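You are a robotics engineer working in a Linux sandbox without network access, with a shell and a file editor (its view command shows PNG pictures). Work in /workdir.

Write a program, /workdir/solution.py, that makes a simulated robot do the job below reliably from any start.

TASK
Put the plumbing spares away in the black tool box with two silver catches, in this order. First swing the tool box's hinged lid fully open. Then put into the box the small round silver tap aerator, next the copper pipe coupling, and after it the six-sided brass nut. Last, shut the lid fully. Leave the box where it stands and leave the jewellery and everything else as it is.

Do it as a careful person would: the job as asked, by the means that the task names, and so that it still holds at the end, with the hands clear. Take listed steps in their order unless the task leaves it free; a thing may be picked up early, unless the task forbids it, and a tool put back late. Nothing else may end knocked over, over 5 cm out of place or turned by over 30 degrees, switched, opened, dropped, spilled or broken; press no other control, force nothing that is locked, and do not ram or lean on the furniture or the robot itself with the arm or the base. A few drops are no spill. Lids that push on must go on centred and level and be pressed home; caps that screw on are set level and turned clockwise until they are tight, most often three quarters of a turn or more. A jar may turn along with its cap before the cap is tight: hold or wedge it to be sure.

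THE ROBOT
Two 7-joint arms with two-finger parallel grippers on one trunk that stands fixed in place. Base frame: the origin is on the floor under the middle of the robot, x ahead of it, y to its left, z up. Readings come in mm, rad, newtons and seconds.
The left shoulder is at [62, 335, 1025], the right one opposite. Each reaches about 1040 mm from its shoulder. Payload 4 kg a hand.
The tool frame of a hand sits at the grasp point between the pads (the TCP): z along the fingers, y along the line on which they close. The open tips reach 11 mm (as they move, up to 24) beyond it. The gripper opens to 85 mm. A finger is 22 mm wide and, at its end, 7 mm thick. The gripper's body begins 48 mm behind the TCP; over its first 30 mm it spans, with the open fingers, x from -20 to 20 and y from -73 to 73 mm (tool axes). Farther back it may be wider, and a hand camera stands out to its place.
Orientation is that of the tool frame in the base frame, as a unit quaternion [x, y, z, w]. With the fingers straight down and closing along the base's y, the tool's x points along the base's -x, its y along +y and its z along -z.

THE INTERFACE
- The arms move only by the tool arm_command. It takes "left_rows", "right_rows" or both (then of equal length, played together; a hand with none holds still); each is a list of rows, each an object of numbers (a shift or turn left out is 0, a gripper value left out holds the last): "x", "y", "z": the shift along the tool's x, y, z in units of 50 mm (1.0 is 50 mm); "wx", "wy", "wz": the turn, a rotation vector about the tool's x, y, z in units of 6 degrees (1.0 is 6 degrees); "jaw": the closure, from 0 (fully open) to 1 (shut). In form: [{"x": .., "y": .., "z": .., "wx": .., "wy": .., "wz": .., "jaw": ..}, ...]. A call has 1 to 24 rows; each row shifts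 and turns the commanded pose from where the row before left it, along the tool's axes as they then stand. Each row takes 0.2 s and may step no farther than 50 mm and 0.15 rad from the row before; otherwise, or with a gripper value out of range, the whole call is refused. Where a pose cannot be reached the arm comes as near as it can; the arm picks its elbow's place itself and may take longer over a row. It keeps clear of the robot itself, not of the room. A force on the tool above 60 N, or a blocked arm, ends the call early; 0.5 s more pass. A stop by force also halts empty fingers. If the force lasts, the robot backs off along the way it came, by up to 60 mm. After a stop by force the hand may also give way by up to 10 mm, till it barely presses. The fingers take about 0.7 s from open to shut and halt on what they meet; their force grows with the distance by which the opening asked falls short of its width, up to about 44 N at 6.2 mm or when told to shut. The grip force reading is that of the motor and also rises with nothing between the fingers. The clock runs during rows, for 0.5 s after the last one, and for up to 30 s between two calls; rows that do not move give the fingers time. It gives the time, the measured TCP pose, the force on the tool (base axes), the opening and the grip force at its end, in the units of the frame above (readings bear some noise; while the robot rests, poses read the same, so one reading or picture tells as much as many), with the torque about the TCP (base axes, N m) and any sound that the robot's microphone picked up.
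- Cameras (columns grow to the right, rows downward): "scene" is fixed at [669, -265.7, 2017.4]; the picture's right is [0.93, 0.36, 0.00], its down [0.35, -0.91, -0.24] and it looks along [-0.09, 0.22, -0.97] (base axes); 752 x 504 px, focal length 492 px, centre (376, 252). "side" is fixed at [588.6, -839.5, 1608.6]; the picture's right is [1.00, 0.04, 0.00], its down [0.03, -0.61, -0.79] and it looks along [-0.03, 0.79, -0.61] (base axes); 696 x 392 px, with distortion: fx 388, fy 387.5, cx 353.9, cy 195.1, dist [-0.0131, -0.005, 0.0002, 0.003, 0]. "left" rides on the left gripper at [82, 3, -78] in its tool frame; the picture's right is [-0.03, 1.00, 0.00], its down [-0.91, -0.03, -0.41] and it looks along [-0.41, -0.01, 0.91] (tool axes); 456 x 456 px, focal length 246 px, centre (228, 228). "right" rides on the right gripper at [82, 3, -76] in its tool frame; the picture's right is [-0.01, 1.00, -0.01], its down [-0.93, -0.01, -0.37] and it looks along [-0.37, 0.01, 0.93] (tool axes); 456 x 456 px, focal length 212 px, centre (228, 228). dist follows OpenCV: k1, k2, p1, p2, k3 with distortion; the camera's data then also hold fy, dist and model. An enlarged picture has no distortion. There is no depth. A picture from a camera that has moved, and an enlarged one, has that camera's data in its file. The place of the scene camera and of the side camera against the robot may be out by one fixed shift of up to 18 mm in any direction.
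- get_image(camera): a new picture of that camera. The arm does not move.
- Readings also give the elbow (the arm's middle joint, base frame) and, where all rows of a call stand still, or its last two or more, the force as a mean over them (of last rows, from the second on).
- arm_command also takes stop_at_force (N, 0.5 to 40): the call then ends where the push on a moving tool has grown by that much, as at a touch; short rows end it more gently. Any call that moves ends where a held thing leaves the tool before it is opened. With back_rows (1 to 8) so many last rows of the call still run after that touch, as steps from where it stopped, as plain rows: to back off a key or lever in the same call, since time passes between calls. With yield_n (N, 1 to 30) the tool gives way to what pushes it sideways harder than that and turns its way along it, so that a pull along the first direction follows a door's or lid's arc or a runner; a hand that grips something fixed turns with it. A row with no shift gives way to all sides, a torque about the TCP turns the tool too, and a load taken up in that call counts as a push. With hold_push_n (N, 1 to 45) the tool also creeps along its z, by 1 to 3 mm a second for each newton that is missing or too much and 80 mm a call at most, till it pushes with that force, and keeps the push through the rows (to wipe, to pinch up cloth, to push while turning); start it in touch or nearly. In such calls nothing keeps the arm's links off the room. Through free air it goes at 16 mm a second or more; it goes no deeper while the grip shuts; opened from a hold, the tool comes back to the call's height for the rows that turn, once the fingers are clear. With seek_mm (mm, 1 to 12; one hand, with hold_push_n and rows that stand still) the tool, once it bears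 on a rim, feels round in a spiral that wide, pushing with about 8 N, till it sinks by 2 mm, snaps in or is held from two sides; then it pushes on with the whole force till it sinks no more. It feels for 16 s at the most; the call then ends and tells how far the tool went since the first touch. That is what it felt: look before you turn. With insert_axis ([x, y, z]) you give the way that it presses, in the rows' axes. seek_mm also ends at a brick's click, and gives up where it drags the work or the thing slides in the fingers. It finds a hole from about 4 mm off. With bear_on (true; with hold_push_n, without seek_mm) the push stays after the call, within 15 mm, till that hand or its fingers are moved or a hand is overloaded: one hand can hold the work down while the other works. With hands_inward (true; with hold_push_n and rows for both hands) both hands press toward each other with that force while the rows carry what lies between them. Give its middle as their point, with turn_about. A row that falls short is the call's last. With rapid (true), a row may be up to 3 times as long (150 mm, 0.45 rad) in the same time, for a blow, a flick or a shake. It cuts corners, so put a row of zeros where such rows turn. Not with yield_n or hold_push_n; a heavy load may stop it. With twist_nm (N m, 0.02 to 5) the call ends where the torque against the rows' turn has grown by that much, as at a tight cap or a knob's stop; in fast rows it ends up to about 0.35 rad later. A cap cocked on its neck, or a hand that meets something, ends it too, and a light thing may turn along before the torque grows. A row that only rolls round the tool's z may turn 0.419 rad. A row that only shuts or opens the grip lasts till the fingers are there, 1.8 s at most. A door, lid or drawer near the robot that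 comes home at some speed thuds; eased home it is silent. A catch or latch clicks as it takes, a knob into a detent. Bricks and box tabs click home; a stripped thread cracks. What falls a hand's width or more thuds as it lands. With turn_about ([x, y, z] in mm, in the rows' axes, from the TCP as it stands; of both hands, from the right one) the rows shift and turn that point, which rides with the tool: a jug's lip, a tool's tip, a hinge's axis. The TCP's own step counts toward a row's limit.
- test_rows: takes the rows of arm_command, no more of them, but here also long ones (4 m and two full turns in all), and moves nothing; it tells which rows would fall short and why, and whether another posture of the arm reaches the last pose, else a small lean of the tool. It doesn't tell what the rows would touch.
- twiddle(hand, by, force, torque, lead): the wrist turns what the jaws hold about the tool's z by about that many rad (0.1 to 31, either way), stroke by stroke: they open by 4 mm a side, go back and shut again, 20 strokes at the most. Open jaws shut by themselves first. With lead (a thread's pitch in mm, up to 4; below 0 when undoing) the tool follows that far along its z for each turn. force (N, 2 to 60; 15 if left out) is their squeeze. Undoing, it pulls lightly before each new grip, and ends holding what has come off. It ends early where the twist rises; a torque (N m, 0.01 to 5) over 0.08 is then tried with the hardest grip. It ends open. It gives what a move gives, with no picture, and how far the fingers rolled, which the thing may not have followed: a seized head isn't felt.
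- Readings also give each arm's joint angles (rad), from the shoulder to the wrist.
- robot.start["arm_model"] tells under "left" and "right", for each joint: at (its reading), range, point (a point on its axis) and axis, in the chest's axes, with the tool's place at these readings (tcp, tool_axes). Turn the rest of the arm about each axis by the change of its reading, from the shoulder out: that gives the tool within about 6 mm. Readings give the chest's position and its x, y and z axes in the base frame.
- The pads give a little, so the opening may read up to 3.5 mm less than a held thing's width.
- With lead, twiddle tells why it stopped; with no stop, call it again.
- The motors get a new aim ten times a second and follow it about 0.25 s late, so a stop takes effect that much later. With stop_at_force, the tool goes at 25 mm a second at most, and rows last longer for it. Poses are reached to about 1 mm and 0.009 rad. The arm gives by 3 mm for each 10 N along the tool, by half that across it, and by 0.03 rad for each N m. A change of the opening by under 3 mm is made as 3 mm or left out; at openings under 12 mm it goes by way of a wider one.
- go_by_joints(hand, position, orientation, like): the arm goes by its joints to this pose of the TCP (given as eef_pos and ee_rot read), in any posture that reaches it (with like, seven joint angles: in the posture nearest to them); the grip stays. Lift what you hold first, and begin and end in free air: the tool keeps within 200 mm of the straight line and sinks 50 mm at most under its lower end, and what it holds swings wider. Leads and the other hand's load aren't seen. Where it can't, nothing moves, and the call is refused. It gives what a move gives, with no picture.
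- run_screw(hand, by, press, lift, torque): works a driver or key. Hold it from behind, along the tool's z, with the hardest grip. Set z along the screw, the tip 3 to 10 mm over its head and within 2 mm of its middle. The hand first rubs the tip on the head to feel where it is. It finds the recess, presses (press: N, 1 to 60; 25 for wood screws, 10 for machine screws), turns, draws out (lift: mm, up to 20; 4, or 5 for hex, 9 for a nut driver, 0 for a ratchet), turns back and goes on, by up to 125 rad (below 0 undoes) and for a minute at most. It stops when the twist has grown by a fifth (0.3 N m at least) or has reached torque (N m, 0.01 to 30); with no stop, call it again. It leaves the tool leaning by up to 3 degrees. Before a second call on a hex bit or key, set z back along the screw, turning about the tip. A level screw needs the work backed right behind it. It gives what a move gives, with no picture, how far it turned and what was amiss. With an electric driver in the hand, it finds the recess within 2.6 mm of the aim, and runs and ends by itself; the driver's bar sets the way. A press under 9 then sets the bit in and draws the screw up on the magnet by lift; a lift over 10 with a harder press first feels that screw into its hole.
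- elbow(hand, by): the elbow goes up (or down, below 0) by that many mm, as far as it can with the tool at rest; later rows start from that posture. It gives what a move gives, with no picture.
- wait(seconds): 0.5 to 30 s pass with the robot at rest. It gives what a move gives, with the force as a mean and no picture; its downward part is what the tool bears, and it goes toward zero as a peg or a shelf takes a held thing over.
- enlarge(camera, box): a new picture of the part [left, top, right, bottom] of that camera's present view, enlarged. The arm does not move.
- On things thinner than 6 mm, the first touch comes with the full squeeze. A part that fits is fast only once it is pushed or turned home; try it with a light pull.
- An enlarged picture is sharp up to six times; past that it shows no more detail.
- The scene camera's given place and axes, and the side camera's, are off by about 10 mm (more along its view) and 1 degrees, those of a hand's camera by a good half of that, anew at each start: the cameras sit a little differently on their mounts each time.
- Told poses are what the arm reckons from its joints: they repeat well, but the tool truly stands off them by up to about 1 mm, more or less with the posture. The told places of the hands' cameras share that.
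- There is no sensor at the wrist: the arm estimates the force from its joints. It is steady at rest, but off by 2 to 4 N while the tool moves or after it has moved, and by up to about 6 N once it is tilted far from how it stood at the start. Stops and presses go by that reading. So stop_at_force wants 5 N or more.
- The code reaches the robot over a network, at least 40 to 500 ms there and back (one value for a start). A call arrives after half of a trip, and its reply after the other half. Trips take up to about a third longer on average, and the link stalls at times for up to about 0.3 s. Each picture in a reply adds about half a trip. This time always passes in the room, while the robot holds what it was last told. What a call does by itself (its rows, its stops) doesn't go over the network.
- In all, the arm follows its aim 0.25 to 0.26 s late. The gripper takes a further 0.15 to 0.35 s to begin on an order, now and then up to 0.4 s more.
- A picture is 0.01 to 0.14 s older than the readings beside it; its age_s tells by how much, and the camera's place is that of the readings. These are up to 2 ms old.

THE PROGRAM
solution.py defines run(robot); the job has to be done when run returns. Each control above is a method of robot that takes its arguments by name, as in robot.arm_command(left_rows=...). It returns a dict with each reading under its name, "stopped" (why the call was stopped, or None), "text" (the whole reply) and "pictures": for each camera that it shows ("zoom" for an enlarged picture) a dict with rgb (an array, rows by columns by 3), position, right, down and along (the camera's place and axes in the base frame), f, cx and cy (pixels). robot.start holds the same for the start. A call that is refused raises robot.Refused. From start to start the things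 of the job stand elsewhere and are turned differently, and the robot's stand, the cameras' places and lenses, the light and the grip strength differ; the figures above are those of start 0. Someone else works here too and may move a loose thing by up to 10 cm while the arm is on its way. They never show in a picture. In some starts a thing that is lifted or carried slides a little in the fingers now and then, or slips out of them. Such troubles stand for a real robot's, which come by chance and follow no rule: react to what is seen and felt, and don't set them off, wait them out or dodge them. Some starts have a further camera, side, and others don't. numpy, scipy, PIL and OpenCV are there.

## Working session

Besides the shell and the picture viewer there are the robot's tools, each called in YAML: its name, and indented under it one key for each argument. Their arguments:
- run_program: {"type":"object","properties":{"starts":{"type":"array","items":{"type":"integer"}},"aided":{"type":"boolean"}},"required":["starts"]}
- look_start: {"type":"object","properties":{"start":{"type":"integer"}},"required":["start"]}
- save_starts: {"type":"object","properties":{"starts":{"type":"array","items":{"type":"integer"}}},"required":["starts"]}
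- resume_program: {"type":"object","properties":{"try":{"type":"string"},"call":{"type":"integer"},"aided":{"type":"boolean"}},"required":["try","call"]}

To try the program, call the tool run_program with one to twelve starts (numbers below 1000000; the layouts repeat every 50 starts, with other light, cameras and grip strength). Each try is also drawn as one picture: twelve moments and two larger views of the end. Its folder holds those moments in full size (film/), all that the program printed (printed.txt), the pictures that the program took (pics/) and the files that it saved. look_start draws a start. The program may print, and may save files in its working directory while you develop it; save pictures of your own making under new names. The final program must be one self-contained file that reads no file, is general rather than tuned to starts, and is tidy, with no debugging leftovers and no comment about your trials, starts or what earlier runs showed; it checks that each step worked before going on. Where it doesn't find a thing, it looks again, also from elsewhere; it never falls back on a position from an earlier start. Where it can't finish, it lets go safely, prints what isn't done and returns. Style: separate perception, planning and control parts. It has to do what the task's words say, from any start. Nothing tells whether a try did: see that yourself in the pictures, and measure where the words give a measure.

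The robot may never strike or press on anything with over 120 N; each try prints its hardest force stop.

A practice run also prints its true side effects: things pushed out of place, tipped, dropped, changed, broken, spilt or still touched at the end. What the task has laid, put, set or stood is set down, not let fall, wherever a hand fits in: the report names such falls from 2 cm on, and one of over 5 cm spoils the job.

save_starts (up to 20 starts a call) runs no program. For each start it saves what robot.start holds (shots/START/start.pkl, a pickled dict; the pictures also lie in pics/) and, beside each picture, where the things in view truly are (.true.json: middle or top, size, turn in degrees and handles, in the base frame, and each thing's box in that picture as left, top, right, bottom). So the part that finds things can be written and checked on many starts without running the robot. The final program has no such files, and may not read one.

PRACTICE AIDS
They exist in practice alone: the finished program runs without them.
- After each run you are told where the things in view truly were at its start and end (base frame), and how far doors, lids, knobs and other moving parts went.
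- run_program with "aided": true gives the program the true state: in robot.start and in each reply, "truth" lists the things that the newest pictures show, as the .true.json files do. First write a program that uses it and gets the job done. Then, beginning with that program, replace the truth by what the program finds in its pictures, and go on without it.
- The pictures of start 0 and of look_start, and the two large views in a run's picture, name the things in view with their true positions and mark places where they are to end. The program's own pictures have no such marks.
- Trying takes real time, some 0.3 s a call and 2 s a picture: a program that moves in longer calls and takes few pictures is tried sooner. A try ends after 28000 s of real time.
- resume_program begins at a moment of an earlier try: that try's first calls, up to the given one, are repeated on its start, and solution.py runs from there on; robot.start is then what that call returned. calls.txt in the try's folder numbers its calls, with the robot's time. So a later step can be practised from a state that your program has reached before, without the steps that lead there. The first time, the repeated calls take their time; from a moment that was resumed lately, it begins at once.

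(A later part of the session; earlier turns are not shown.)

```bash
cd /workdir && cat src/h1_look.py src/h3_spares.py
```

```text
# ----------------------------------------------------------------------------
# Control: travel
# ----------------------------------------------------------------------------


class Mover:
    """Takes the arms through free air."""

    def __init__(self, rig, scene):
        self.rig, self.scene = rig, scene

    def travel(self, hand, goal, accept=lambda q: True):
        """Goes to the goal; tells whether the arm got there in a posture that `accept` takes."""
        for _ in range(3):
            if abs(hand.q[2]) > 0.7 and hand.q[1] > LEAST_LEAN:
                self.rig.raise_elbow(hand)
            hand.aim = hand.pose
            cost = len if hand.load is None else functools.partial(exposure, self.scene, hand.load)
            router = Router(hand.chain, hand.balls(), self.scene.room().beside(self.rig.other(hand).body()), cost)
            path = router.route(hand.q, hand.aim, goal, lambda q: accept(q) or accept(hand.chain.raised(q)))
            if path is None:
                return False
            hand.visited.append(hand.pose)
            if self.rig.play({hand: path}, settle=2):
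                if not accept(hand.q):
                    self.rig.raise_elbow(hand)
                return accept(hand.q)
        return False

    def begin(self, hand, choices, tries=6):
        """Goes to the start of the first stroke that can be reached and returns what came with it."""
        for stroke, detail in itertools.islice(choices, tries):
            if self.travel(hand, stroke.start, functools.partial(stroke.works_from, hand.chain)):
                return detail
        return None

    def rest(self, *hands):
        """Takes these arms, or both, out of the way, if need be by way of the places that they came from."""
        for retrace, hand in itertools.product((0, 4), hands or self.rig.hands.values()):
            goal = rest_pose(hand.side)
            if norm(hand.aim.p - goal.p) > 20 and not self.travel(hand, goal):
                for place in hand.visited[::-1][:retrace]:
                    if self.travel(hand, place) and self.travel(hand, goal):
                        break


# ----------------------------------------------------------------------------
# Control: looking
# ----------------------------------------------------------------------------


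class Looker:
    """Takes the cameras to where they see, and keeps the scene up to date."""

    def __init__(self, rig, mover, scene):
        self.rig, self.mover, self.scene = rig, mover, scene
        self.blind_spot = None

    def snap(self, camera, window=None):
        robot = np.vstack([hand.body() for hand in self.rig.hands.values()])
        return View(self.scene.cameras[camera], self.rig.picture(camera, window), robot)

    def survey(self):
        """Finds the worktop, the box, the clutter and the spares."""
        views = self._sweep()
        if not self.scene.establish(views):
            views += self._sweep(shift=(-40, 40, 30))
            if not self.scene.establish(views):
                raise Trouble("the tool box is not in sight")
        self.scene.establish(views, self._feel_worktop())
        for spare in SPARES:
            if not self._pick_out(spare, views):
                self.search(spare)

    def search(self, spare, near=None, hand=None):
        """Looks from one place after another till the spare is found, first near where this hand has missed it."""
        self.scene.spares.pop(spare, None)
        for views in self._lookouts(near, hand):
            self.scene.take_in(views)
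            if self._pick_out(spare, views):
                return True
        return False

    def confirm(self, spare, hand, xy):
        """Tells whether the spare is near this place, as the hand's camera shows it or a search from elsewhere just has."""
        seen = [s for s in self.scene.candidates(spare, [self.snap(hand.side)], xy) if s.score > 0.55 or norm(s.xy - xy) < 10]
        searched, self.blind_spot = self.blind_spot, None
        if seen:
            self.scene.note(spare, seen[0])
        elif searched is None or norm(searched - xy) > 6:
            self.blind_spot = xy
            self.search(spare, xy, hand)
            return False
        return True

    def look_at(self, xy, reach, height=0.0):
        """Two views from different sides of what lies around a place, at this height over the worktop."""
        target, views = np.array([*xy, self.scene.worktop + height]), []
        for _ in range(2):
            for hand in sorted(self.rig.hands.values(), key=lambda h: norm(h.chain.shoulder - target) + norm(h.pose.p - target) / 4):
                poses = list(itertools.islice(look_strokes(hand.chain, self.scene.room(), target, reach, [v.pose.p for v in views]), 4))
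                if poses:
                    self.mover.rest(self.rig.other(hand))
                    if self.mover.begin(hand, poses):
                        self.rig.set_opening(FULL_OPENING, hand)
                        views.append(self.snap(hand.side))
                        break
        return views

    def check_box(self):
        """Sees anew where the box stands and how far its lid is open."""
        views = self._from_above([self.scene.box.centre], 380) + self.look_at(self.scene.box.centre, 200, ToolBox.HINGE_HEIGHT + ToolBox.HANDLE_TOP)
        if not self.scene.update_box(views) and not self.scene.update_box(self._sweep()):
            raise Trouble("the tool box is not in sight")

    def _feel_worktop(self):
        """The worktop's height as a light touch on a bare spot gives it, or None."""
        for hand in self.rig.hands.values():
            self.rig.set_opening(0, hand)
            chosen = self.mover.begin(hand, press_strokes(hand.chain, self.scene.room(), spots_on_worktop(self.scene)))
            if chosen:
                tip, spot = chosen
                self.rig.move(hand, tip.at(spot, 18), mm=10, settle=2)
                height = hand.pose.world(tip.point)[2] + PAD_GIVE if self.rig.feel(hand, tip.at(spot, -22)) else None
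                self.rig.withdraw({hand: tip.at(spot, 60)}, mm=20)
                return height
        return None

    def _sweep(self, shift=(0, 0, 0)):
        self.mover.rest()
        self.rig.set_opening(FULL_OPENING, *self.rig.hands.values())
        views = [self.snap("scene")]
        for hand in self.rig.hands.values():
            views += [self.snap(hand.side) for pose in survey_poses(hand.side, shift) if self.mover.travel(hand, pose)]
            self.mover.rest(hand)
        return views

    def _from_above(self, places, reach):
        """Enlarged views of these places from the camera over the scene."""
        self.mover.rest()
        whole = self.snap("scene")
        windows = [whole.window(Grid(xy - reach, xy + reach + 1, reach).at(self.scene.worktop).reshape(-1, 3)) for xy in places]
        return [self.snap("scene", window) for window in windows if window]

    def _lookouts(self, near, hand):
        box = self.scene.box
        if hand:
            yield [self.snap(hand.side)] + self.look_at(near, 130)
        yield self._from_above([np.array([720, y]) for y in (-380, 0, 380)], 280)
        for x, y in ((200, 120), (200, -120), (0, -290), (-200, -120), (-200, 120), (0, 290)):
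            xy = box.pose.world([box.MIDDLE + x, y, 0])[:2]
            if self.scene.clutter.inland(xy) > -60:
                yield self.look_at(xy, 90)
        if self.scene.lid > box.AJAR:
            yield self.look_at(box.centre, 150)
        yield self._sweep()

    def _pick_out(self, spare, views):
        """Notes where the views show the spare, after a closer look if they leave a doubt; tells whether they do."""
        candidates = self.scene.candidates(spare, views)
        if stands_out(candidates):
            self.scene.note(spare, candidates[0])
            return True
        for candidate in candidates[:3]:
            closer = self.look_at(candidate.xy, 50)
            self.scene.take_in(closer)
            proven = self.scene.candidates(spare, closer, candidate.xy)
            if stands_out(proven):
                self.scene.note(spare, proven[0])
                return True
        return False


# ----------------------------------------------------------------------------
# Control: the spares
# ----------------------------------------------------------------------------


class SpareWork:
    """Picks the spares up and sets them down."""

    def __init__(self, rig, mover, looker, scene):
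        self.rig, self.mover, self.looker, self.scene = rig, mover, looker, scene
        self.planner = FetchPlanner(scene, list(rig.hands.values()))

    def clear_the_lid(self):
        for spare in SPARES:
            for _ in range(4):
                fetch = spare in self.scene.spares and self.planner.is_in_the_lids_way(spare) and self._approach_to_set_aside(spare)
                if not fetch or self._carry(spare, fetch):
                    break

    def put_away(self, spare):
        scene, may_choose = self.scene, True
        for _ in range(8):
            if spare not in scene.spares and not self.looker.search(spare):
                raise Trouble(f"the {spare.name} is not in sight")
            takes = self.planner.takes(spare, scene.lid)
            direct = self.planner.into_box(spare, takes)
            limit = max(AWKWARD_COST, least_cost(takes) + 10) if may_choose else math.inf
            fetch = self._approach([f for f in direct if f.cost <= limit])
            if not fetch:
                if scene.is_in_box(spare):
                    return
                may_choose = False
                fetch = self._approach_to_set_aside(spare) or self._approach([f for f in direct if f.cost > limit])
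            if not fetch:
                raise Trouble(f"no hand can get at the {spare.name}")
            if self._carry(spare, fetch) and scene.is_in_box(spare):
                return
        raise Trouble(f"the {spare.name} cannot be brought into the box")

    def _approach(self, fetches):
        """Brings a hand to the start of the first fetch that it can reach, and returns that fetch."""
        def suits(fetch, q):
            return np.abs(q - fetch.posture).max() < 1.6 and fetch.stroke.works_from(fetch.hand.chain, q)

        for fetch in fetches:
            self.mover.rest(self.rig.other(fetch.hand))
            if self.mover.travel(fetch.hand, fetch.stroke.start, functools.partial(suits, fetch)):
                return fetch
        return None

    def _approach_to_set_aside(self, spare):
        if least_cost(self.planner.takes(spare, self.scene.lid)) > AWKWARD_COST:
            self.scene.take_in(self.looker.look_at(self.scene.spares[spare].xy, 90))
        return self._approach(self.planner.aside(spare, self.planner.takes(spare, self.scene.lid)))

    def _carry(self, spare, fetch):
        """Takes the spare, sets it down and sees where it lies afterwards; tells whether it was set down."""
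        hand, expected = fetch.hand, self.scene.spares[spare]
        self.rig.set_opening(fetch.grip.opening, hand)
        if not self.looker.confirm(spare, hand, expected.xy) or not self.scene.spares[spare].lies_like(expected):
            return False
        grip = fetch.grip.moved_to(self.scene.spares.pop(spare).xy)
        try:
            if self._take(hand, grip):
                place = self._put(hand, grip, fetch.puts + [(Stroke([(grip.stand_off, None)], None, 0), grip.pose)])
                if not self.looker.confirm(spare, hand, place[:2]) and spare not in self.scene.spares:
                    self.scene.note(spare, expected._replace(xy=place[:2], floor=place[2] - grip.lift))
                return True
            self.planner.failed.append(grip)
            self.looker.search(spare, grip.centre[:2], hand)
        except Slip:
            self.rig.withdraw({hand: hand.pose.shifted(-hand.pose.R[:, 2] * 15)})
            self.looker.search(spare, hand.pose.p[:2], hand)
        return False

    def _take(self, hand, grip):
        """Goes in from the stand-off, grips and comes back; tells whether the fingers hold something of the right width."""
        self.rig.move(hand, grip.pose.shifted(grip.out * STAND_OFF / 2), mm=15, settle=1)
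        if self.rig.move(hand, grip.pose, mm=5, stop_at_force=10) or norm(hand.pose.p - grip.pose.p) < 4:
            self.rig.set_opening(0, hand)
            if EMPTY_OPENING < hand.opening < grip.width + 7:
                hand.load = grip.load
            else:
                self.rig.set_opening(grip.opening, hand)
        self.rig.withdraw({hand: grip.stand_off}, mm=15)
        return hand.load is not None

    def _put(self, hand, grip, puts):
        """Sets the held spare down in the first way that is open; returns where its centre is."""
        pose = self.mover.begin(hand, puts, tries=len(puts))
        if pose is None:
            raise Trouble("a hand finds no way to set its spare down")
        above = hand.aim
        self.rig.withdraw({hand: pose.shifted((above.p - pose.p) * 20 / (above.p - pose.p)[2])}, mm=20)
        if not self.rig.feel(hand, pose):
            self.rig.feel(hand, pose.shifted(-UP * 10))
        place = hand.pose.world(grip.load[:3])
        self.rig.release(hand)
        self.rig.withdraw({hand: above}, mm=20)
        return place


# ----------------------------------------------------------------------------
# The job
# ----------------------------------------------------------------------------


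def run(robot):
    rig, scene = Rig(robot), Scene()
    mover = Mover(rig, scene)
    looker = Looker(rig, mover, scene)
    lid, spares = LidWork(rig, mover, looker, scene), SpareWork(rig, mover, looker, scene)
    steps = [("find the box and the spares", looker.survey),
             ("make room for the lid", spares.clear_the_lid),
             ("open the lid", lid.open),
             *[(f"put the {spare.name} into the box", functools.partial(spares.put_away, spare)) for spare in SPARES],
             ("shut the lid", lid.shut)]
    try:
        while steps:
            steps[0][1]()
            steps.pop(0)
        print("The spares are in the tool box and its lid is shut.")
    except (Trouble, robot.Refused) as trouble:
        print(f"Stopped: {trouble}. Not done: {'; '.join(name for name, _ in steps)}.")
        rig.let_go()
    mover.rest()
```

```bash
cd /workdir && cat src/c4_scene.py src/d_kin.py && cat dev/tplan.py dev/v4.py dev/mk.sh dev/ed.py
```

```text
# ----------------------------------------------------------------------------
# Perception: the scene as a whole
# ----------------------------------------------------------------------------

BASE = Pose(np.zeros(3), EYE)
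COUNTER_HEIGHT = 810.0
TRUNK = block("trunk", BASE, (-40, -40, 0), (40, 40, 2000))
OUT_OF_BOUNDS = block("bounds", BASE, (540, -2000, 0), (1500, WORK_AREA[0][1], 1240))


def spare_block(spare, sighting, margin=0.0):
    half = np.array([sighting.length / 2 + margin, sighting.width / 2 + margin, spare.height / 2])
    return Block(spare.name, Pose(np.array([*sighting.xy, sighting.floor + half[2]]), turn(UP * sighting.yaw)), half)


class Scene:
    """What is known so far of the worktop and of the things on it."""

    def __init__(self):
        self.cameras = {name: Camera(name) for name in ("scene", *SIDES)}
        self.worktop, self.clutter, self.relief = COUNTER_HEIGHT, None, None
        self.box, self.home, self.lid = None, None, 0.0
        self.spares = {}

    def surroundings(self):
        """The room without the tool box. Until the clutter is known, all the air that it might fill is kept out of."""
        top = self.worktop + (0 if self.relief else Clutter.LEVELS[-1] + 25)
        known = [spare_block(spare, sighting) for spare, sighting in self.spares.items()]
        return Room([block("worktop", BASE, (WORK_AREA[0][0], -2000, 0), (1500, 2000, top)), TRUNK, OUT_OF_BOUNDS, *known], self.relief)

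    def room(self):
        return self.surroundings().plus(self.box.blocks(self.lid) if self.box else [])

    def establish(self, views, felt_height=None):
        """Works out the cameras, the worktop, the box and the clutter from views of the whole worktop; tells whether it could."""
        height = calibrate(views, self.worktop, 50.0) if felt_height is None else calibrate(views, felt_height, 0.02)
        if height is None:
            return False
        self.worktop = height
        if not self.update_box(views):
            return False
        self.home, self.clutter = self.box, Clutter(self.worktop)
        self.take_in(views)
        return True

    def update_box(self, views):
        box, lid = observe_box(views, self.worktop, self.box)
        if box:
            self.box, self.lid = box, lid
        return box is not None

    def take_in(self, views):
        """Carves the clutter with these views, and leaves the things of the job out of it."""
        if views:
            self.clutter.add(views, self.box.blocks(self.lid))
        self.clutter.leave_out([self.box.ground_plan(8), *(spare_block(*item, margin=10) for item in self.spares.items())])
        self.relief = self.clutter.relief()

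    def note(self, spare, sighting):
        self.spares[spare] = sighting
        self.take_in([])

    def is_in_box(self, spare):
        return spare in self.spares and self.box.covers(self.spares[spare].xy)

    def candidates(self, spare, views, near=None):
        """Where the views may show the spare, on the worktop or in the open box; the likeliest place first."""
        grid = Grid(*WORK_AREA, 1.5) if near is None else Grid(near - 60, near + 60, 0.75)
        found = []
        for s in merge([s for view in views for s in sight(view, spare, grid, self.worktop, self.box.blocks(self.lid))]):
            if self.box.covers(s.xy):
                found.append(s._replace(floor=self.worktop + self.box.FLOOR))
            elif self.clutter.inland(s.xy) > -20:
                found.append(s._replace(score=s.score * ramp(self.clutter.bare_share(s.xy), -0.1, 0.4)))
        return sorted((s for s in found if s.score > 0.15), key=lambda s: -s.score)


def stands_out(candidates):
    """Whether the first of the candidates is surely the spare."""
    scores = [s.score for s in candidates] + [0, 0]
    return scores[0] > 0.8 + 1.5 * scores[1]


# ----------------------------------------------------------------------------
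# Planning: the arms
# ----------------------------------------------------------------------------

WRIST_TO_TCP = 309.5
FINGER_HALF_WIDTH = 11.0
FINGER_THICKNESS = 7.0
FULL_OPENING = 85.0
CAMERA_PLACE = (82.0, 3.0, -77.0)
FULL_STRETCH = 0.988
LEAST_LEAN = 0.08
LINKS = ((5, 3, (44, 40, 38, 38, 39, 41, 44, 48, 53, 58, 62)), (3, 1, (56, 50, 48, 48, 48, 48, 50, 56, 62)))
JOINT_MARGIN = np.array([0.1, 0.1, 0.1, 0.12, 0.1, 0.04, 0.1])


def tip_reach(opening):
    """How far the finger tips stand beyond the TCP."""
    return float(np.interp(opening, [0, 20, 40, 60, 75, 85], [24.2, 24.0, 22.6, 19.2, 15.0, 11.0]))


@functools.lru_cache(64)
def finger_balls(opening):
    """Balls (x, y, z, radius in tool axes) that fill the ends of the fingers."""
    return np.array([(x, s * (opening / 2 + 3.5), tip_reach(opening) - back, 4)
                     for s in (-1, 1) for x in (-7.5, 0, 7.5) for back in (3.5, 11, 19, 27, 35)])


@functools.lru_cache(64)
def behind_the_fingers(opening):
    """Balls that fill the rest of the hand, its camera and the wrist."""
    knuckle = np.array([np.interp(opening, [0, 43, 85], [52, 58, 63]), np.interp(opening, [0, 85], [-62, -72])])
    root = np.array([opening / 2 + 18, tip_reach(opening) - 50])
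    balls = []
    for s in (-1, 1):
        balls += [(x, s * y, z, 11) for y, z in np.linspace(root, knuckle, 5) for x in (-9, 9)]
        balls += [(0, s * 14, -68, 21), (0, s * 42, -84, 22), (60, s * 22, -170, 28)]
    balls += [(0, 0, -100, 38), (0, 0, -130, 40), (86, 0, -104, 26), (60, 0, -128, 16), (-38, 0, -105, 25)]
    balls += [(0, 0, z, radius) for z, radius in ((-155, 42), (-180, 41), (-205, 38), (-230, 38), (-255, 40), (-280, 44), (-310, 47))]
    return np.array(balls, float)


def hand_balls(opening):
    return np.vstack([finger_balls(opening), behind_the_fingers(opening)])


def placed(balls, pose):
    return np.column_stack([pose.world(balls[:, :3]), balls[:, 3]])


class Chain:
    """Kinematics of one arm."""

    def __init__(self, model, chest):
        self.at = np.array(model["at"])
        self.low, self.high = np.array(model["range"]).T
        self.points = chest.world(np.array(model["point"]))
        self.axes = np.array([unit(a) for a in model["axis"]]) @ chest.R.T
        tool = np.array(model["tool_axes"])
        self.tool = chest.then(Pose(np.array(model["tcp"]), axes_zx(tool[2], tool[0])))
        self.shoulder = np.array([*self.points[0, :2], self.points[1, 2]])
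        self.upper = norm(self.points[3] - self.points[1])
        self.fore = norm(self.points[5] - self.points[3])
        shoulder_axis = self.forward(np.zeros(7))[2][1]
        self.facing = math.atan2(-shoulder_axis[0], shoulder_axis[1])

    def forward(self, q):
        """The tool's pose, and a point on each joint's axis and its direction."""
        R, t = EYE, np.zeros(3)
        points, axes = np.empty((7, 3)), np.empty((7, 3))
        for i, vector in enumerate(self.axes * (q - self.at)[:, None]):
            points[i] = R @ self.points[i] + t
            axes[i] = R @ self.axes[i]
            R = R @ cv2.Rodrigues(vector)[0]
            t = points[i] - R @ self.points[i]
        return Pose(R @ self.tool.p + t, R @ self.tool.R), points, axes

    def solve(self, goal, q, rounds=8):
        """The posture next to q that gives the goal, as the arm itself would pick it, or None."""
        for _ in range(rounds):
            pose, points, axes = self.forward(q)
            error = np.concatenate([(goal.p - pose.p) / 300, turn_vector(goal.R @ pose.R.T)])
            if np.abs(error).max() < 2e-3:
                return q
            J = np.vstack([cross(axes.T, (pose.p - points).T) / 300, axes.T])
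            step = J.T @ np.linalg.solve(J @ J.T + 2e-4 * np.eye(6), error)
            q = q + step / max(1.0, np.abs(step).max() / 0.4)
        return None

    def slack(self, q):
        """How far the joints are from the ends of their useful range."""
        return float((np.minimum(q - self.low, self.high - q) - JOINT_MARGIN).min())

    @staticmethod
    def is_upright(q):
        """Whether the upper arm leans out ahead with the elbow on top, from where the arm's choices can be foreseen."""
        return q[1] > LEAST_LEAN and abs(q[2]) < 1.6

    def stretch(self, goal):
        """Distance from the shoulder to the wrist, as a share of the greatest."""
        return norm(goal.p - goal.R[:, 2] * WRIST_TO_TCP - self.shoulder) / (self.upper + self.fore)

    def postures(self, goal):
        """The postures with the elbow straight up that give the goal."""
        span = goal.p - goal.R[:, 2] * WRIST_TO_TCP - self.shoulder
        bend = (span @ span - self.upper ** 2 - self.fore ** 2) / (2 * self.upper * self.fore)
        if not -0.8 < bend < 0.99:
            return []
        q = np.zeros(7)
        q[0] = self.facing - math.atan2(span[1], span[0])
        q[3] = math.acos(bend)
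        q[1] = math.atan2(norm(span[:2]), span[2]) - math.atan2(self.fore * math.sin(q[3]), self.upper + self.fore * bend)
        straight, _, axes = self.forward(q)
        basis = axes_zy(axes[4], axes[5])
        W = basis.T @ goal.R @ straight.R.T @ basis
        found = []
        for s in (1, -1):
            q[4:] = math.atan2(s * W[1, 2], s * W[0, 2]), s * math.acos(np.clip(W[2, 2], -1, 1)), math.atan2(s * W[2, 1], -s * W[2, 0])
            exact = self.solve(goal, q.copy()) if self.slack(q) > -0.1 else None
            if exact is not None and self.slack(exact) > 0 and self.is_upright(exact):
                found.append(exact)
        return found

    def raised(self, q):
        """The posture after the elbow is brought up with the tool at rest."""
        pose = self.forward(q)[0]
        for _ in range(40):
            after = self.solve(pose, q - np.sign(q[2]) * np.array([0.1, 0, 0.1, 0, 0, 0, 0]))
            if abs(q[2]) < 0.35 or after is None or self.slack(after) < min(0.0, self.slack(q)):
                break
            q = after
        return q

    def follow(self, poses, q):
        """The postures that the arm goes through along these poses, or None if it cannot."""
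        first = self.slack(q)
        postures = []
        for i, pose in enumerate(poses):
            least = min(0.0, first + 0.005 * (i - 1))
            after = self.solve(pose, q)
            if after is None or self.slack(after) < least or np.abs(after - q).max() > 0.9:
                return None
            if q[1] > LEAST_LEAN / 2 > after[1]:
                return None
            q = after
            postures.append(q)
        return postures

    def balls(self, q, hand):
        """Balls in the base frame that fill the hand and then the arm."""
        pose, points, _ = self.forward(q)
        links = [np.column_stack([np.linspace(points[a], points[b], len(radii) + 1)[1:], radii]) for a, b, radii in LINKS]
        return np.vstack([placed(hand, pose), *links])


"""plays the planning of the spares on a scene without moving"""
from P import *
class W(SpareWork):
    def _approach(s,F): return F[0] if F else None
    def _carry(s,spare,f):
        old=s.scene.spares.pop(spare); p=f.puts[0]; ch=f.hand.chain; sc=s.scene
        way=Router(ch,np.vstack([hand_balls(f.grip.width),f.grip.load]),sc.room(),functools.partial(exposure,sc,f.grip.load)).route(f.posture,f.stroke.start,p[0].start,lambda q:p[0].works_from(ch,q))
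        c=p[1].world(f.grip.load[:3]); s.scene.note(spare,old._replace(xy=c[:2],yaw=old.yaw+turn_vector(axes_zy(UP,p[1].R[:,1])@axes_zy(UP,f.grip.pose.R[:,1]).T)[2]))
        e=exposure(sc,f.grip.load,way)
        out.append('%s:%s%.0f%s%s'%(spare.name[0],f.hand.side[0]+('^' if f.grip.tilt and f.grip.out[2]==1 else ''),f.cost,' e%.0f h%.0f'%(e,max(x.p[2] for x in way)-sc.worktop) if e>5 else '','' if s.scene.is_in_box(spare) else '@%d,%d'%tuple(c[:2]))); return True
for n in [int(a) for a in sys.argv[1:]]:
    sc,H,R=rscene(n)
    rig=FR(); rig.hands=H; lk=FR(); lk.look_at=lambda *a:[]; w=W(rig,None,lk,sc); out=[]; t=time.time()
    try:
        w.clear_the_lid(); sc.lid=ToolBox.OPEN; out.append('|')
        for sp in SPARES: w.put_away(sp)
    except Trouble as e: out.append(str(e))
    print(n,*out,'%.0fs'%(time.time()-t),flush=True)
from P import *
sc,H,R=rscene(int(sys.argv[1])); sp=SPARES[int(sys.argv[2])]; pl=FetchPlanner(sc,list(H.values())); s=sc.spares[sp]; print(math.degrees(s.yaw),s.xy)
room=sc.surroundings().plus(sc.box.blocks(0)).giving(30)
for c,st,g in itertools.islice(take_strokes(H['right'].chain,room,sp,s,True),14):
    z=g.pose.R[:,2]; b=math.atan2(z[1],z[0]); low=g.pose.world([-11,0,tip_reach(g.width)])-g.centre
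    print('%.0f bearing %.0f tilt %d roll %.0f ahead %.1f'%(c,math.degrees(b),g.tilt,math.degrees(g.pose.R[2,1]),low@heading(b)),room.without(sp.name).gaps(placed(behind_the_fingers(g.opening),g.pose)),room.without(sp.name,'worktop').gaps(placed(finger_balls(g.opening),g.pose)),'%.3f'%H['right'].chain.stretch(g.pose))
#!/bin/bash
cd /workdir; cat src/*.py dev/xbase.py dev/$1.py > solution.py
def sub(f,a,b,c=1):
    f='/workdir/'+f; s=open(f).read(); assert a in s,(f,a); open(f,'w').write(s.replace(a,b) if c==0 else s.replace(a,b,c))
def between(f,a,b,new):
    """replace from the start of a up to (not including) b; b None = end"""
    f='/workdir/'+f; s=open(f).read(); i=s.index(a); j=s.index(b,i+1) if b else len(s); open(f,'w').write(s[:i]+new+s[j:])
```

```bash
cd /workdir && cat src/c3_worktop.py && cat dev/P.py && ls runs | tail -30
```

```text
# ----------------------------------------------------------------------------
# Perception: what stands on the worktop
# ----------------------------------------------------------------------------


def tints(rgb):
    """Brightness, red against green and blue against green, all as logarithms."""
    logs = np.log(rgb + 8)
    return np.dstack([np.log(rgb.mean(axis=2) + 8), logs[..., 0] - logs[..., 1], logs[..., 2] - logs[..., 1]])


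def shadow(blocks, eye, grid, z):
    """The cells of a grid at height z that the blocks hide from the eye."""
    hidden = np.zeros(grid.shape, np.uint8)
    for b in blocks:
        rays = b.corners() - eye
        cells = grid.index(eye[:2] + rays[:, :2] * (z - eye[2]) / np.minimum(rays[:, 2:], -10))
        cv2.fillConvexPoly(hidden, cv2.convexHull(cells[:, ::-1].round().astype(np.int32)), 1)
    return hidden > 0


def without_lines(grain):
    """The grain where it has no direction of its own, since straight edges agree between views by chance."""
    di, dj = np.gradient(grain)
    ii, jj, ij = blur(di * di, 3), blur(dj * dj, 3), blur(di * dj, 3)
    return grain * (np.hypot(ii - jj, 2 * ij) < 0.62 * (ii + jj))


def large_patches(mask, cells):
    _, labels, sizes, _ = cv2.connectedComponentsWithStats(mask.astype(np.uint8))
    return mask & (sizes[:, cv2.CC_STAT_AREA] > cells)[labels]


class Clutter:
    """How high things may stand on each cell of the worktop: every sight line to its bare grain passes above them."""

    GRID = Speckle.GRID
    LEVELS = np.array([5, 14, 24, 36, 55, 85, 115, 145, 180, 215], np.float32)

    def __init__(self, z):
        self.z, self.speckles, self.front_edge = z, [], None
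        self.heights = np.full(self.GRID.shape, self.LEVELS[-1])
        self.bare = np.zeros(self.GRID.shape, bool)

    def add(self, views, blocks):
        """Takes in new views, in which the blocks stand on the worktop."""
        for view in views:
            new = Speckle(view, self.z)
            new.seen &= ~shadow(blocks, view.pose.p, self.GRID, self.z)
            new.grain = without_lines(new.grain) * new.seen
            new.agreement = np.zeros(self.GRID.shape, np.float32)
            for old in self.speckles:
                agreement = blur(new.grain * old.grain, 4.5)
                new.agreement, old.agreement = np.maximum(new.agreement, agreement), np.maximum(old.agreement, agreement)
            self.speckles.append(new)
        for speckle in self.speckles:
            bare = self._bare(speckle)
            self.bare |= bare
            self._carve(bare, speckle.view.pose.p)
        columns = self.bare.any(axis=0)
        slope, offset = stats.siegelslopes(self.bare.argmax(axis=0)[columns][::4], np.flatnonzero(columns)[::4])
        self.front_edge = self.GRID.low[0] + self.GRID.step * (offset + slope * np.arange(len(columns)))
        self.heights[self.GRID.xy[..., 0] < self.front_edge + 30] = 0

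    def _bare(self, speckle):
        view = speckle.view
        tint = tints(blur(view.warp(self.GRID.at(self.z), view.rgb)[0], 1.0))
        sure = large_patches(shrink(speckle.seen & (speckle.agreement > 0.3), 3), 300)
        if not sure.any():
            return sure
        usual = np.median(tint[sure], axis=0)
        if sure.sum() > view.camera.cast_weight:
            view.camera.cast, view.camera.cast_weight = usual * [0, 1, 1], sure.sum()
        grey = speckle.seen & (tint[..., 0] < usual[0] + 0.9) & (np.abs(tint - usual)[..., 1:].max(axis=2) < 0.17)
        sure = large_patches(sure & shrink(grey, 2), 300)
        off = tint - cv2.blur(tint * sure[..., None], (31, 31)) / (cv2.blur(sure.astype(np.float32), (31, 31))[..., None] + 1e-6)
        plain = grey & (off[..., 0] < 0.4) & (off[..., 0] > -1.0) & (np.abs(off[..., 1:]).max(axis=2) < 0.12)
        for _ in range(7):
            sure = grow(sure, 2) & plain
        return sure

    def _carve(self, bare, eye):
        i, j = self.GRID.index(eye[:2])
        for height in self.LEVELS[:-1][self.LEVELS[:-1] < eye[2] - self.z - 60]:
            k = 1 - height / (eye[2] - self.z)
            passed = cv2.warpAffine(bare.astype(np.float32), np.array([[k, 0, j * (1 - k)], [0, k, i * (1 - k)]]), bare.shape[::-1])
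            self.heights[passed > 0.5] = np.minimum(self.heights[passed > 0.5], height)

    def bare_share(self, xy):
        """How much bare worktop has been seen around a place."""
        ring = np.array([xy + heading(a)[:2] * r for a in np.arange(0, 6.28, 0.3) for r in (26, 34)])
        return self.bare[self.GRID.cells(ring)].mean()

    def inland(self, place):
        """How far a place lies behind the worktop's front edge."""
        return place[0] - self.front_edge[self.GRID.cells(place[:2])[1]]

    def brink(self, place):
        """From 0 to 1, how easily a thing that falls at this place rolls off the worktop."""
        return ramp(self.inland(place), 160, 0)

    def leave_out(self, blocks):
        """Forgets what stands on the ground plans of these blocks, which are known by themselves."""
        self.heights[shadow(blocks, UP * 1e7, self.GRID, self.z)] = 0

    def relief(self):
        """The clutter as an obstacle. Narrow things count as low."""
        heights = self.heights.copy()
        standing = heights > self.LEVELS[0]
        for breadth, tallest in ((8, 0), (24, 24), (50, 55)):
            narrow = ~grow(shrink(standing, breadth / 2 / self.GRID.step), breadth * 0.75 / self.GRID.step)
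            heights[narrow] = np.minimum(heights[narrow], tallest)
        return Relief(self.GRID, self.z, self.LEVELS, heights)


class Relief:
    """An obstacle made of upright columns."""

    def __init__(self, grid, z, levels, heights):
        def depth(mask):
            return cv2.distanceTransform(mask.astype(np.uint8), cv2.DIST_L2, 5).clip(0, 1000) * grid.step

        self.grid, self.tops, self.heights = grid, z + levels[1:], heights
        self.gaps = np.dstack([depth(heights <= level) - depth(heights > level) for level in levels[:-1]])

    def distance(self, points):
        beside, above = self.gaps[self.grid.cells(points[:, :2])], points[:, 2:] - self.tops
        return np.where(np.minimum(beside, above) > 0, np.hypot(beside, above), np.maximum(beside, above)).min(axis=1)


# ----------------------------------------------------------------------------
# Perception: the spares
# ----------------------------------------------------------------------------


class Sighting(namedtuple("Sighting", "xy floor yaw length width score eye")):
    """A thing seen from `eye` to lie at the height `floor`, and how much it looks like the spare that was sought."""

    @property
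    def is_round(self):
        return self.width > 0.72 * self.length

    def lies_like(self, other):
        return norm(self.xy - other.xy) < 10 and (self.is_round or angle_between(self.yaw, other.yaw, math.pi) < rad(12))


def ramp(value, zero, one):
    return np.clip((value - zero) / (one - zero), 0, 1)


def metal_likeness(metal, tint, step):
    """How much each cell looks like this metal, and how much it stands out from the worktop at all."""
    tone, red, blue = np.moveaxis(tint, 2, 0)
    shine = tone - cv2.morphologyEx(tone, cv2.MORPH_OPEN, np.ones((round(34 / step),) * 2, np.uint8))
    warmth = red - blue
    hue = red / np.maximum(warmth, 0.05)
    if metal == "silver":
        like = ramp(shine, 0, 1.3) * greyness(blur(tint, 2 / step))
    elif metal == "copper":
        like = ramp(warmth, 0, 1.0) * ramp(hue, 0.25, 0.38)
    else:
        like = ramp(warmth, 0, 0.8) * ramp(hue, 0.5, 0.38) * ramp(hue, -0.05, 0.1) * ramp(shine, -0.5, 1.0)
    return like, np.maximum(ramp(np.maximum(np.abs(red), np.abs(blue)), 0.15, 0.3), ramp(shine, 0.4, 1.2))


def greyness(tint):
    warmth = tint[..., 1] - tint[..., 2]
    return ramp(warmth, -0.09, -0.04) * ramp(warmth, 0.36, 0.24) * ramp(tint[..., 1], -0.12, -0.06)


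def bright_discs(tint, step, diameter):
    """How much of the edge of a bright grey disc lies round each cell."""
    def tone_at(offset):
        shift = np.array([[1, 0, -offset[1] / step], [0, 1, -offset[0] / step]])
        return cv2.warpAffine(tone, shift, tone.shape[::-1], borderMode=cv2.BORDER_REPLICATE)

    tone = np.ascontiguousarray(tint[..., 0])
    spokes = [heading(a) for a in np.arange(16) * math.pi / 8]
    edge = sum(np.tanh((tone_at(spoke * (diameter / 2 - 1.5)) - tone_at(spoke * (diameter / 2 + 2.5))) / 0.3) for spoke in spokes) / len(spokes)
    return blur(edge, 0.8 / step) * greyness(blur(tint, 6 / step))


def sight(view, spare, grid, floor, blocks):
    """The things in a view that could be this spare, lying at the height `floor`."""
    z = floor + spare.look_height
    rgb, seen = view.warp(grid.at(z), view.rgb)
    seen &= ~shadow(blocks, view.pose.p, grid, z)
    tint = tints(blur(rgb, 0.8 / grid.step)) - np.float32(view.camera.cast)
    found = list(blobs(spare, tint, seen, grid, floor, view.pose.p))
    if spare.metal == "silver":
        diameter = spare.outlines[0][0]
        fit = bright_discs(tint, grid.step, diameter) * seen
        for cell in np.argwhere((fit > 0.55) & (fit == cv2.dilate(fit, disc(3)))):
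            found.append(Sighting(grid.place(cell), floor, 0.0, diameter, diameter, (fit[tuple(cell)] - 0.5) / 0.45, view.pose.p))
    found.sort(key=lambda s: -s.score)
    return [s for k, s in enumerate(found) if s.score > 0.1 and all(norm(s.xy - t.xy) > 12 for t in found[:k])]


def blobs(spare, tint, seen, grid, floor, eye):
    """Sightings of all patches that have the spare's colour and roughly its area."""
    like, foreign = metal_likeness(spare.metal, tint, grid.step)
    like = cv2.morphologyEx(like.astype(np.float32), cv2.MORPH_CLOSE, disc(3 / grid.step))
    foreign[~seen] = 1
    for level in (0.25, 0.4, 0.55, 0.7):
        mask = grow(shrink((like > level) & seen, 1), 1).astype(np.uint8)
        for outline in cv2.findContours(mask, cv2.RETR_EXTERNAL, cv2.CHAIN_APPROX_NONE)[0]:
            hull = cv2.convexHull(outline)
            if 150 < cv2.contourArea(hull) * grid.step ** 2 < 1300:
                j, i, w, h = cv2.boundingRect(hull)
                rim = round(10 / grid.step)
                window = np.s_[max(i - rim, 0):i + h + rim, max(j - rim, 0):j + w + rim]
                blob = cv2.fillConvexPoly(np.zeros_like(mask), hull, 1)[window] > 0
                around = grow(blob, 9 / grid.step) & ~grow(blob, 4 / grid.step)
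                strength = like[window][blob].mean()
                alike = ramp(like[window], 0.4 * strength, 0.8 * strength)
                if spare.metal == "silver":
                    alike = np.maximum(alike, ramp(tint[window][..., 0] - tint[window][blob, 0].mean(), -0.45, -0.15))
                apart = 1 - np.maximum(foreign[window], alike)[around].mean()
                shape = measure(spare, grid.xy[window][blob], grid.step, floor, eye)
                yield shape._replace(score=shape.score * ramp(apart, 0.45, 0.95) * min(1.0, 2 * strength))


def measure(spare, places, step, floor, eye):
    """The middle, turn and size of a blob, and how well its size suits the spare."""
    middle = places.mean(axis=0)
    offsets = (places - middle) @ [1, 1j]
    yaw = np.angle((offsets ** 2).sum()) / 2
    aligned = offsets * np.exp(-1j * yaw)
    flank = (middle - eye[:2]) @ [1, 1j] * np.exp(-1j * yaw) * (spare.height - spare.look_height) / (eye[2] - floor)
    length, width = np.ptp(aligned.real) + step / 2 - abs(flank.real), np.ptp(aligned.imag) + step / 2 - abs(flank.imag) / 2
    score = max(share * math.exp(-((length - a) / 8) ** 2 - ((width - b) / 6) ** 2) for a, b, share in spare.outlines)
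    if spare.corners and width > 0.75 * length:
        yaw = np.angle((offsets ** spare.corners).sum()) / spare.corners
    return Sighting(middle, floor, yaw, length, width, score, eye)


def merge(sightings):
    """Groups sightings by place and sums the scores that each place has from different eyes. The best comes first."""
    groups = []
    for s in sorted(sightings, key=lambda s: -s.score):
        group = next((g for g in groups if norm(g[0].xy - s.xy) < 9), None)
        if group is None:
            groups.append([s])
        elif all(norm(s.eye - other.eye) > 30 for other in group):
            group.append(s)
    merged = [g[0]._replace(xy=np.average([s.xy for s in g], axis=0, weights=[s.score for s in g]), score=sum(s.score for s in g))
              for g in groups]
    return sorted(merged, key=lambda s: -s.score)


"""loads all src pieces + data helpers"""
import glob,pickle,time,sys,os
from sheet import sheet
VERB=[0]
def DEBUG(*a):
    if VERB[0]: print(*[round(float(x),2) if isinstance(x,(float,np.floating)) else x for x in a])
for _f in sorted(glob.glob('/workdir/src/*.py')): exec(compile(open(_f).read(),_f,'exec'))
exec(open('/workdir/dev/xbase.py').read())
STARTS=sorted(int(os.path.basename(f).split('_')[0]) for f in glob.glob('/workdir/data/*_shut.pkl'))
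def load(n,kind='shut',cams=None):
    D=pickle.load(open(f'/workdir/data/{n}_{kind}.pkl','rb')); cams=cams or {k:Camera(k) for k in ('scene','left','right')}
    H={k:Hand(k,D['start']) for k in SIDES}; T={}; V=[]
    for s in D['shots']:
        balls=np.vstack([H[k].chain.balls(s['qs'][k],hand_balls(85)) for k in SIDES])
        V.append(View(cams[s['side']],s['pic'],balls))
        for t in s['truth'] or []: T[t['name']]=t
    return V,T,cams,H
def calibrated(n,kind='shut'):
    f=f'/workdir/data/{n}_cal.pkl'
    if not os.path.exists(f):
        V,T,cams,H=load(n); z=calibrate(V,810.,50); pickle.dump((z,{k:c.error for k,c in cams.items()}),open(f,'wb'))
    z,E=pickle.load(open(f,'rb')); V,T,cams,H=load(n,kind)
    for k in E: cams[k].error=E[k]
    return V,T,z,H
def tbox(T):
    B=true_box(T['tool box lid']); c=B.world([106.5,0,0]); return ToolBox(c[0],c[1],math.atan2(B.R[1,0],B.R[0,0]),B.p[2]-124)
def show(a): 
    a=np.asarray(a)
    if a.dtype==bool: a=a*255
    a=np.clip(a,0,255).astype(np.uint8)[::-1,::-1]
    return np.ascontiguousarray(a[:,:,::-1] if a.ndim==3 else np.dstack([a]*3))
def scene_of(V,z):
    sc=Scene(); sc.worktop=z; sc.update_box(V); sc.clutter=Clutter(z); sc.take_in(V)
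    for sp in SPARES:
        c=sc.candidates(sp,V)
        if c: sc.note(sp,c[0])
    return sc
def draw(sc,view=None):
    G=Clutter.GRID
    im=cv2.applyColorMap((np.searchsorted(Clutter.LEVELS,sc.relief.heights)*28).astype(np.uint8),cv2.COLORMAP_TURBO)
    for b in sc.box.blocks(ToolBox.OPEN)+[spare_block(*i) for i in sc.spares.items()]:
        cv2.polylines(im,[cv2.convexHull(G.index(b.corners()[:,:2])[:,::-1].round().astype(np.int32))],True,(255,255,255) if b.name!='lid' else (0,255,255))
    return np.ascontiguousarray(im[::-1,::-1])
N3=('scaled tap aerator','copper coupling','brass union nut')
class FR: pass
def truth_scene(n):
    from dry import truth
    T=truth(n); st=pickle.load(open(f'/workdir/shots/{n}/start.pkl','rb')); H={k:Hand(k,st) for k in SIDES}
    sc=Scene(); sc.box=tbox(T); sc.worktop=sc.box.worktop; sc.clutter=Clutter(sc.worktop); sc.clutter.heights[:]=0
    for sp,k in zip(SPARES,N3): sc.note(sp,Sighting(np.array(T[k]['centre'][:2]),sc.worktop,rad(T[k]['yaw']),*T[k]['size'][:2],1,None))
    return sc,H,T
def rec(d):
    d=sorted(glob.glob(f'/workdir/runs/*{d}' if '_' in str(d) else f'/workdir/runs/*_start{d}'))[-1]
    R=pickle.load(open(d+'/rec.pkl','rb')); R['dir']=d; R['cams']={k:Camera(k) for k in ('scene','left','right')}
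    R['V']=[View(R['cams'][s['side']],s['pic'],s['balls']) for s in R['shots']]; R['T']=[{t['name']:t for t in s['truth']} for s in R['shots']]
    return R
def recal(d):
    R=rec(d); C=pickle.load(open(R['dir']+'/cal.pkl','rb')); R.update(z=C['z'],bare=C['bare'],edge=C['edge'])
    for k,(e,c) in C['cams'].items(): R['cams'][k].error=e; R['cams'][k].cast=c
    return R
RUNS=sorted(os.path.basename(os.path.dirname(f)) for f in glob.glob('/workdir/runs/*/rec.pkl'))
def rscene(d):
    R=recal(d); V=[R['V'][i] for i in R['events'][0][1]]; sc=scene_of(V,R['z']); sc.cameras=R['cams']; sc.lid=0.
    return sc,{k:Hand(k,R['start']) for k in SIDES},R
040_start62
040_start71
040_start72
040_start73
040_start75
040_start76
041_start115
041_start150
041_start152
041_start154
041_start155
041_start156
041_start157
041_start158
041_start159
041_start160
041_start166
041_start170
042_start161
042_start162
042_start163
042_start164
042_start166
042_start167
042_start168
042_start169
042_start173
042_start174
042_start178
042_start179
```

```bash
cd /workdir && cp -r src src_bak4 && ls runs/042_start179 runs/042_start179/pics | head -70; ls runs | grep -E "_start(29|79|129|179)$"; cat runs/042_start179/printed.txt | head -50; cat dev/xlog.py
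```

```text
runs/042_start179:
cal.pkl
calls.txt
detail.txt
film
film.png
pics
printed.txt
rec.pkl
solution.py

runs/042_start179/pics:
000_left.json
000_left.png
000_right.json
000_right.png
000_scene.json
000_scene.png
000_side.json
000_side.png
007_scene.json
007_scene.png
011_left.json
011_left.png
013_left.json
013_left.png
016_left.json
016_left.png
018_left.json
018_left.png
025_right.json
025_right.png
027_right.json
027_right.png
030_right.json
030_right.png
033_right.json
033_right.png
063_scene.json
063_scene.png
079_scene.json
079_scene.png
080_zoom.json
080_zoom.png
083_left.json
083_left.png
086_left.json
086_left.png
092_right.json
092_right.png
108_right.json
108_right.png
112_right.json
112_right.png
124_right.json
124_right.png
128_right.json
128_right.png
131_right.json
131_right.png
136_right.json
136_right.png
142_right.json
142_right.png
146_right.json
146_right.png
148_right.json
148_right.png
150_right.json
150_right.png
035_start79
038_start129
042_start179
ASIDE brass nut
STOP brass nut 266 ['stopped in row 14 (right hand): the arm was blocked (hand on']
carry brass nut right 95 66  26 37 11
take False 36.9
SEARCH brass nut [888.61 -35.2 ]
ASIDE brass nut
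Stopped: no hand can get at the brass nut. Not done: put the brass nut into the box; shut the lid.


# ---- development logging ----
import time as _time
NAMES=dict(zip([s.name for s in SPARES],('scaled tap aerator','copper coupling','brass union nut')))
REC=dict(shots=[],events=[]); TRUE={}; PHASE=['survey']; DETAIL=[]
def log(*a): DETAIL.append(' '.join(str(x) for x in a))
def say(*a): print(*a); log(*a)
def wrap(cls,name,after=None,before=None):
    f=getattr(cls,name)
    def g(s,*a,**k):
        if before: before(s,*a,**k)
        r=f(s,*a,**k)
        if after: after(s,r,*a,**k)
        return r
    setattr(cls,name,g)
def picture(s,camera,window=None):
    r=s.robot.get_image(camera=camera) if window is None else s.robot.enlarge(camera=camera,box=window)
    pic=r['pictures'][camera if window is None else 'zoom']
    for t in r.get('truth') or []: TRUE[t['name']]=t
    REC['shots'].append(dict(side=camera,zoom=window,pic=pic,truth=list(TRUE.values()),seen=[t['name'] for t in r.get('truth') or []],phase=PHASE[0],balls=np.vstack([h.body() for h in s.hands.values()]),qs={k:h.q for k,h in s.hands.items()}))
    return pic
Rig.picture=picture
def _snap(s,v,*a): v.n=len(REC['shots'])-1
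wrap(Looker,'snap',_snap)
def _box(s,ok,views):
    REC['events'].append(('box',[v.n for v in views]))
    t=TRUE.get('tool box lid')
    if t and ok:
        B=true_box(t); REC.setdefault('B0',B); e=B.local(s.box.pose.world([106.5,0,0]))-[106.5,0,0]; dy=math.degrees(turn_vector(B.R.T@s.box.pose.R)[2]); mv=norm(B.p-REC['B0'].p)
        (say if np.abs(e[:2]).max()>5 or (abs(e[2])>2 and s.clutter) or abs(dy)>1.3 or mv>18 or abs(math.degrees(s.lid)-t['now'])>(3.5 if s.lid>1 else 1.5) else log)('box err',e.round(1),'%.1f lid %.0f/%.1f moved %.0f'%(dy,math.degrees(s.lid),t['now'],mv))
    else: (log if ok else say)('box',ok,ok and (s.box.centre.round(),round(math.degrees(s.box.yaw),1),round(math.degrees(s.lid))))
wrap(Scene,'update_box',_box)
def _cand(s,r,spare,views,near=None):
    REC['events'].append(('cand',spare.name,[v.n for v in views],near))
    t=TRUE.get(NAMES[spare.name]); c=np.array(t['centre'][:2]) if t else 0
    odd=(not r and near is not None) or (r and t and norm(r[0].xy-c)>5 and r[0].score>.5)
    (say if odd else log)('cand',spare.name[-4:],[v.n for v in views][-2:],[('%.2f'%x.score,(x.xy-c).round(1).tolist(),'%dx%d'%(x.length,x.width)) for x in r[:2]],t and round(t['centre'][2]-s.worktop,1))
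wrap(Scene,'candidates',_cand)
wrap(Looker,'search',before=lambda s,sp,near=None,h=None: say('SEARCH',sp.name,near))
wrap(Mover,'travel',lambda s,r,h,g,*a: r or say('no travel',PHASE[0],h.side,g.p.round()))
def _pry(s,r,g):
    t=lid_truth(s.rig.robot.get_image(camera='scene')) if TRUE else None
    (log if r else say)('pry',r,t and (t['now'],REC['B0'].local(t['pivot']).round(1)))
wrap(Pry,'run',_pry)
wrap(Pry,'_go',lambda s,r,*a,**k: log(' go',a,k,'span %.1f'%s._span(),[(float((s._touch(h)-b.spot)[2].round(1)),h.force.round().tolist()) for h,b in s.blades.items()]))
wrap(LidWork,'open',before=lambda s:PHASE.__setitem__(0,'open'))
wrap(LidWork,'shut',before=lambda s:PHASE.__setitem__(0,'shut'))
wrap(LidWork,'_swing_between_hands',lambda s,r,room,a: r and (say if room.give else log)('between hands',room.give))
wrap(LidWork,'_swing_by_handle',lambda s,r,room,a: r and (say if room.give else log)('by handle',room.give))
wrap(LidWork,'_press_home',lambda s,r:(log if r else say)('press',r))
wrap(SpareWork,'put_away',before=lambda s,sp:PHASE.__setitem__(0,sp.name))
wrap(SpareWork,'_approach_to_set_aside',before=lambda s,sp:say('ASIDE',sp.name))
wrap(SpareWork,'_carry',before=lambda s,sp,x:(say if x.cost>15 else log)('carry',sp.name,x.hand.side,round(x.cost),x.grip.tilt,'plumb' if x.grip.tilt and x.grip.out[2]==1 else '',round(x.grip.width),round(x.grip.opening),len(x.puts)))
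wrap(SpareWork,'_take',lambda s,r,h,g:(log if r else say)('take',r,h.opening))
wrap(SpareWork,'_put',lambda s,r,h,g,*a:log('put at floor %.1f'%(r[2]-g.lift-s.scene.worktop)))
def _tk(s,reply):
    log('  t%.0f'%reply['time'],*['%s %s f%s w%.1f'%(k[0],np.round(reply[k+'_eef_pos']).astype(int),np.round(reply[k+'_ft_force']).astype(int),reply[k+'_gripper_width']) for k in SIDES],*notes(reply['text']))
    if reply['stopped'] and 'as was asked' not in reply['text'] or ('out of reach' in reply['text'] and 'row 1' not in reply['text']):
        print('STOP',PHASE[0],round(reply['time']),[n[:60] for n in notes(reply['text'])])
Rig.take=_take; wrap(Rig,'take',before=_tk)
_run=run
def run(robot):
    t=_time.process_time()
    for x in robot.start.get('truth') or []: TRUE[x['name']]=x
    try: _run(robot)
    finally:
        REC['start']={k:v for k,v in robot.start.items() if k!='pictures'}; REC.pop('B0',0)
        log('cpu %.0f s, %d pictures'%(_time.process_time()-t,len(REC['shots'])))
        pickle.dump(REC,open('rec.pkl','wb')); open('detail.txt','w').write('\n'.join(DETAIL))
```

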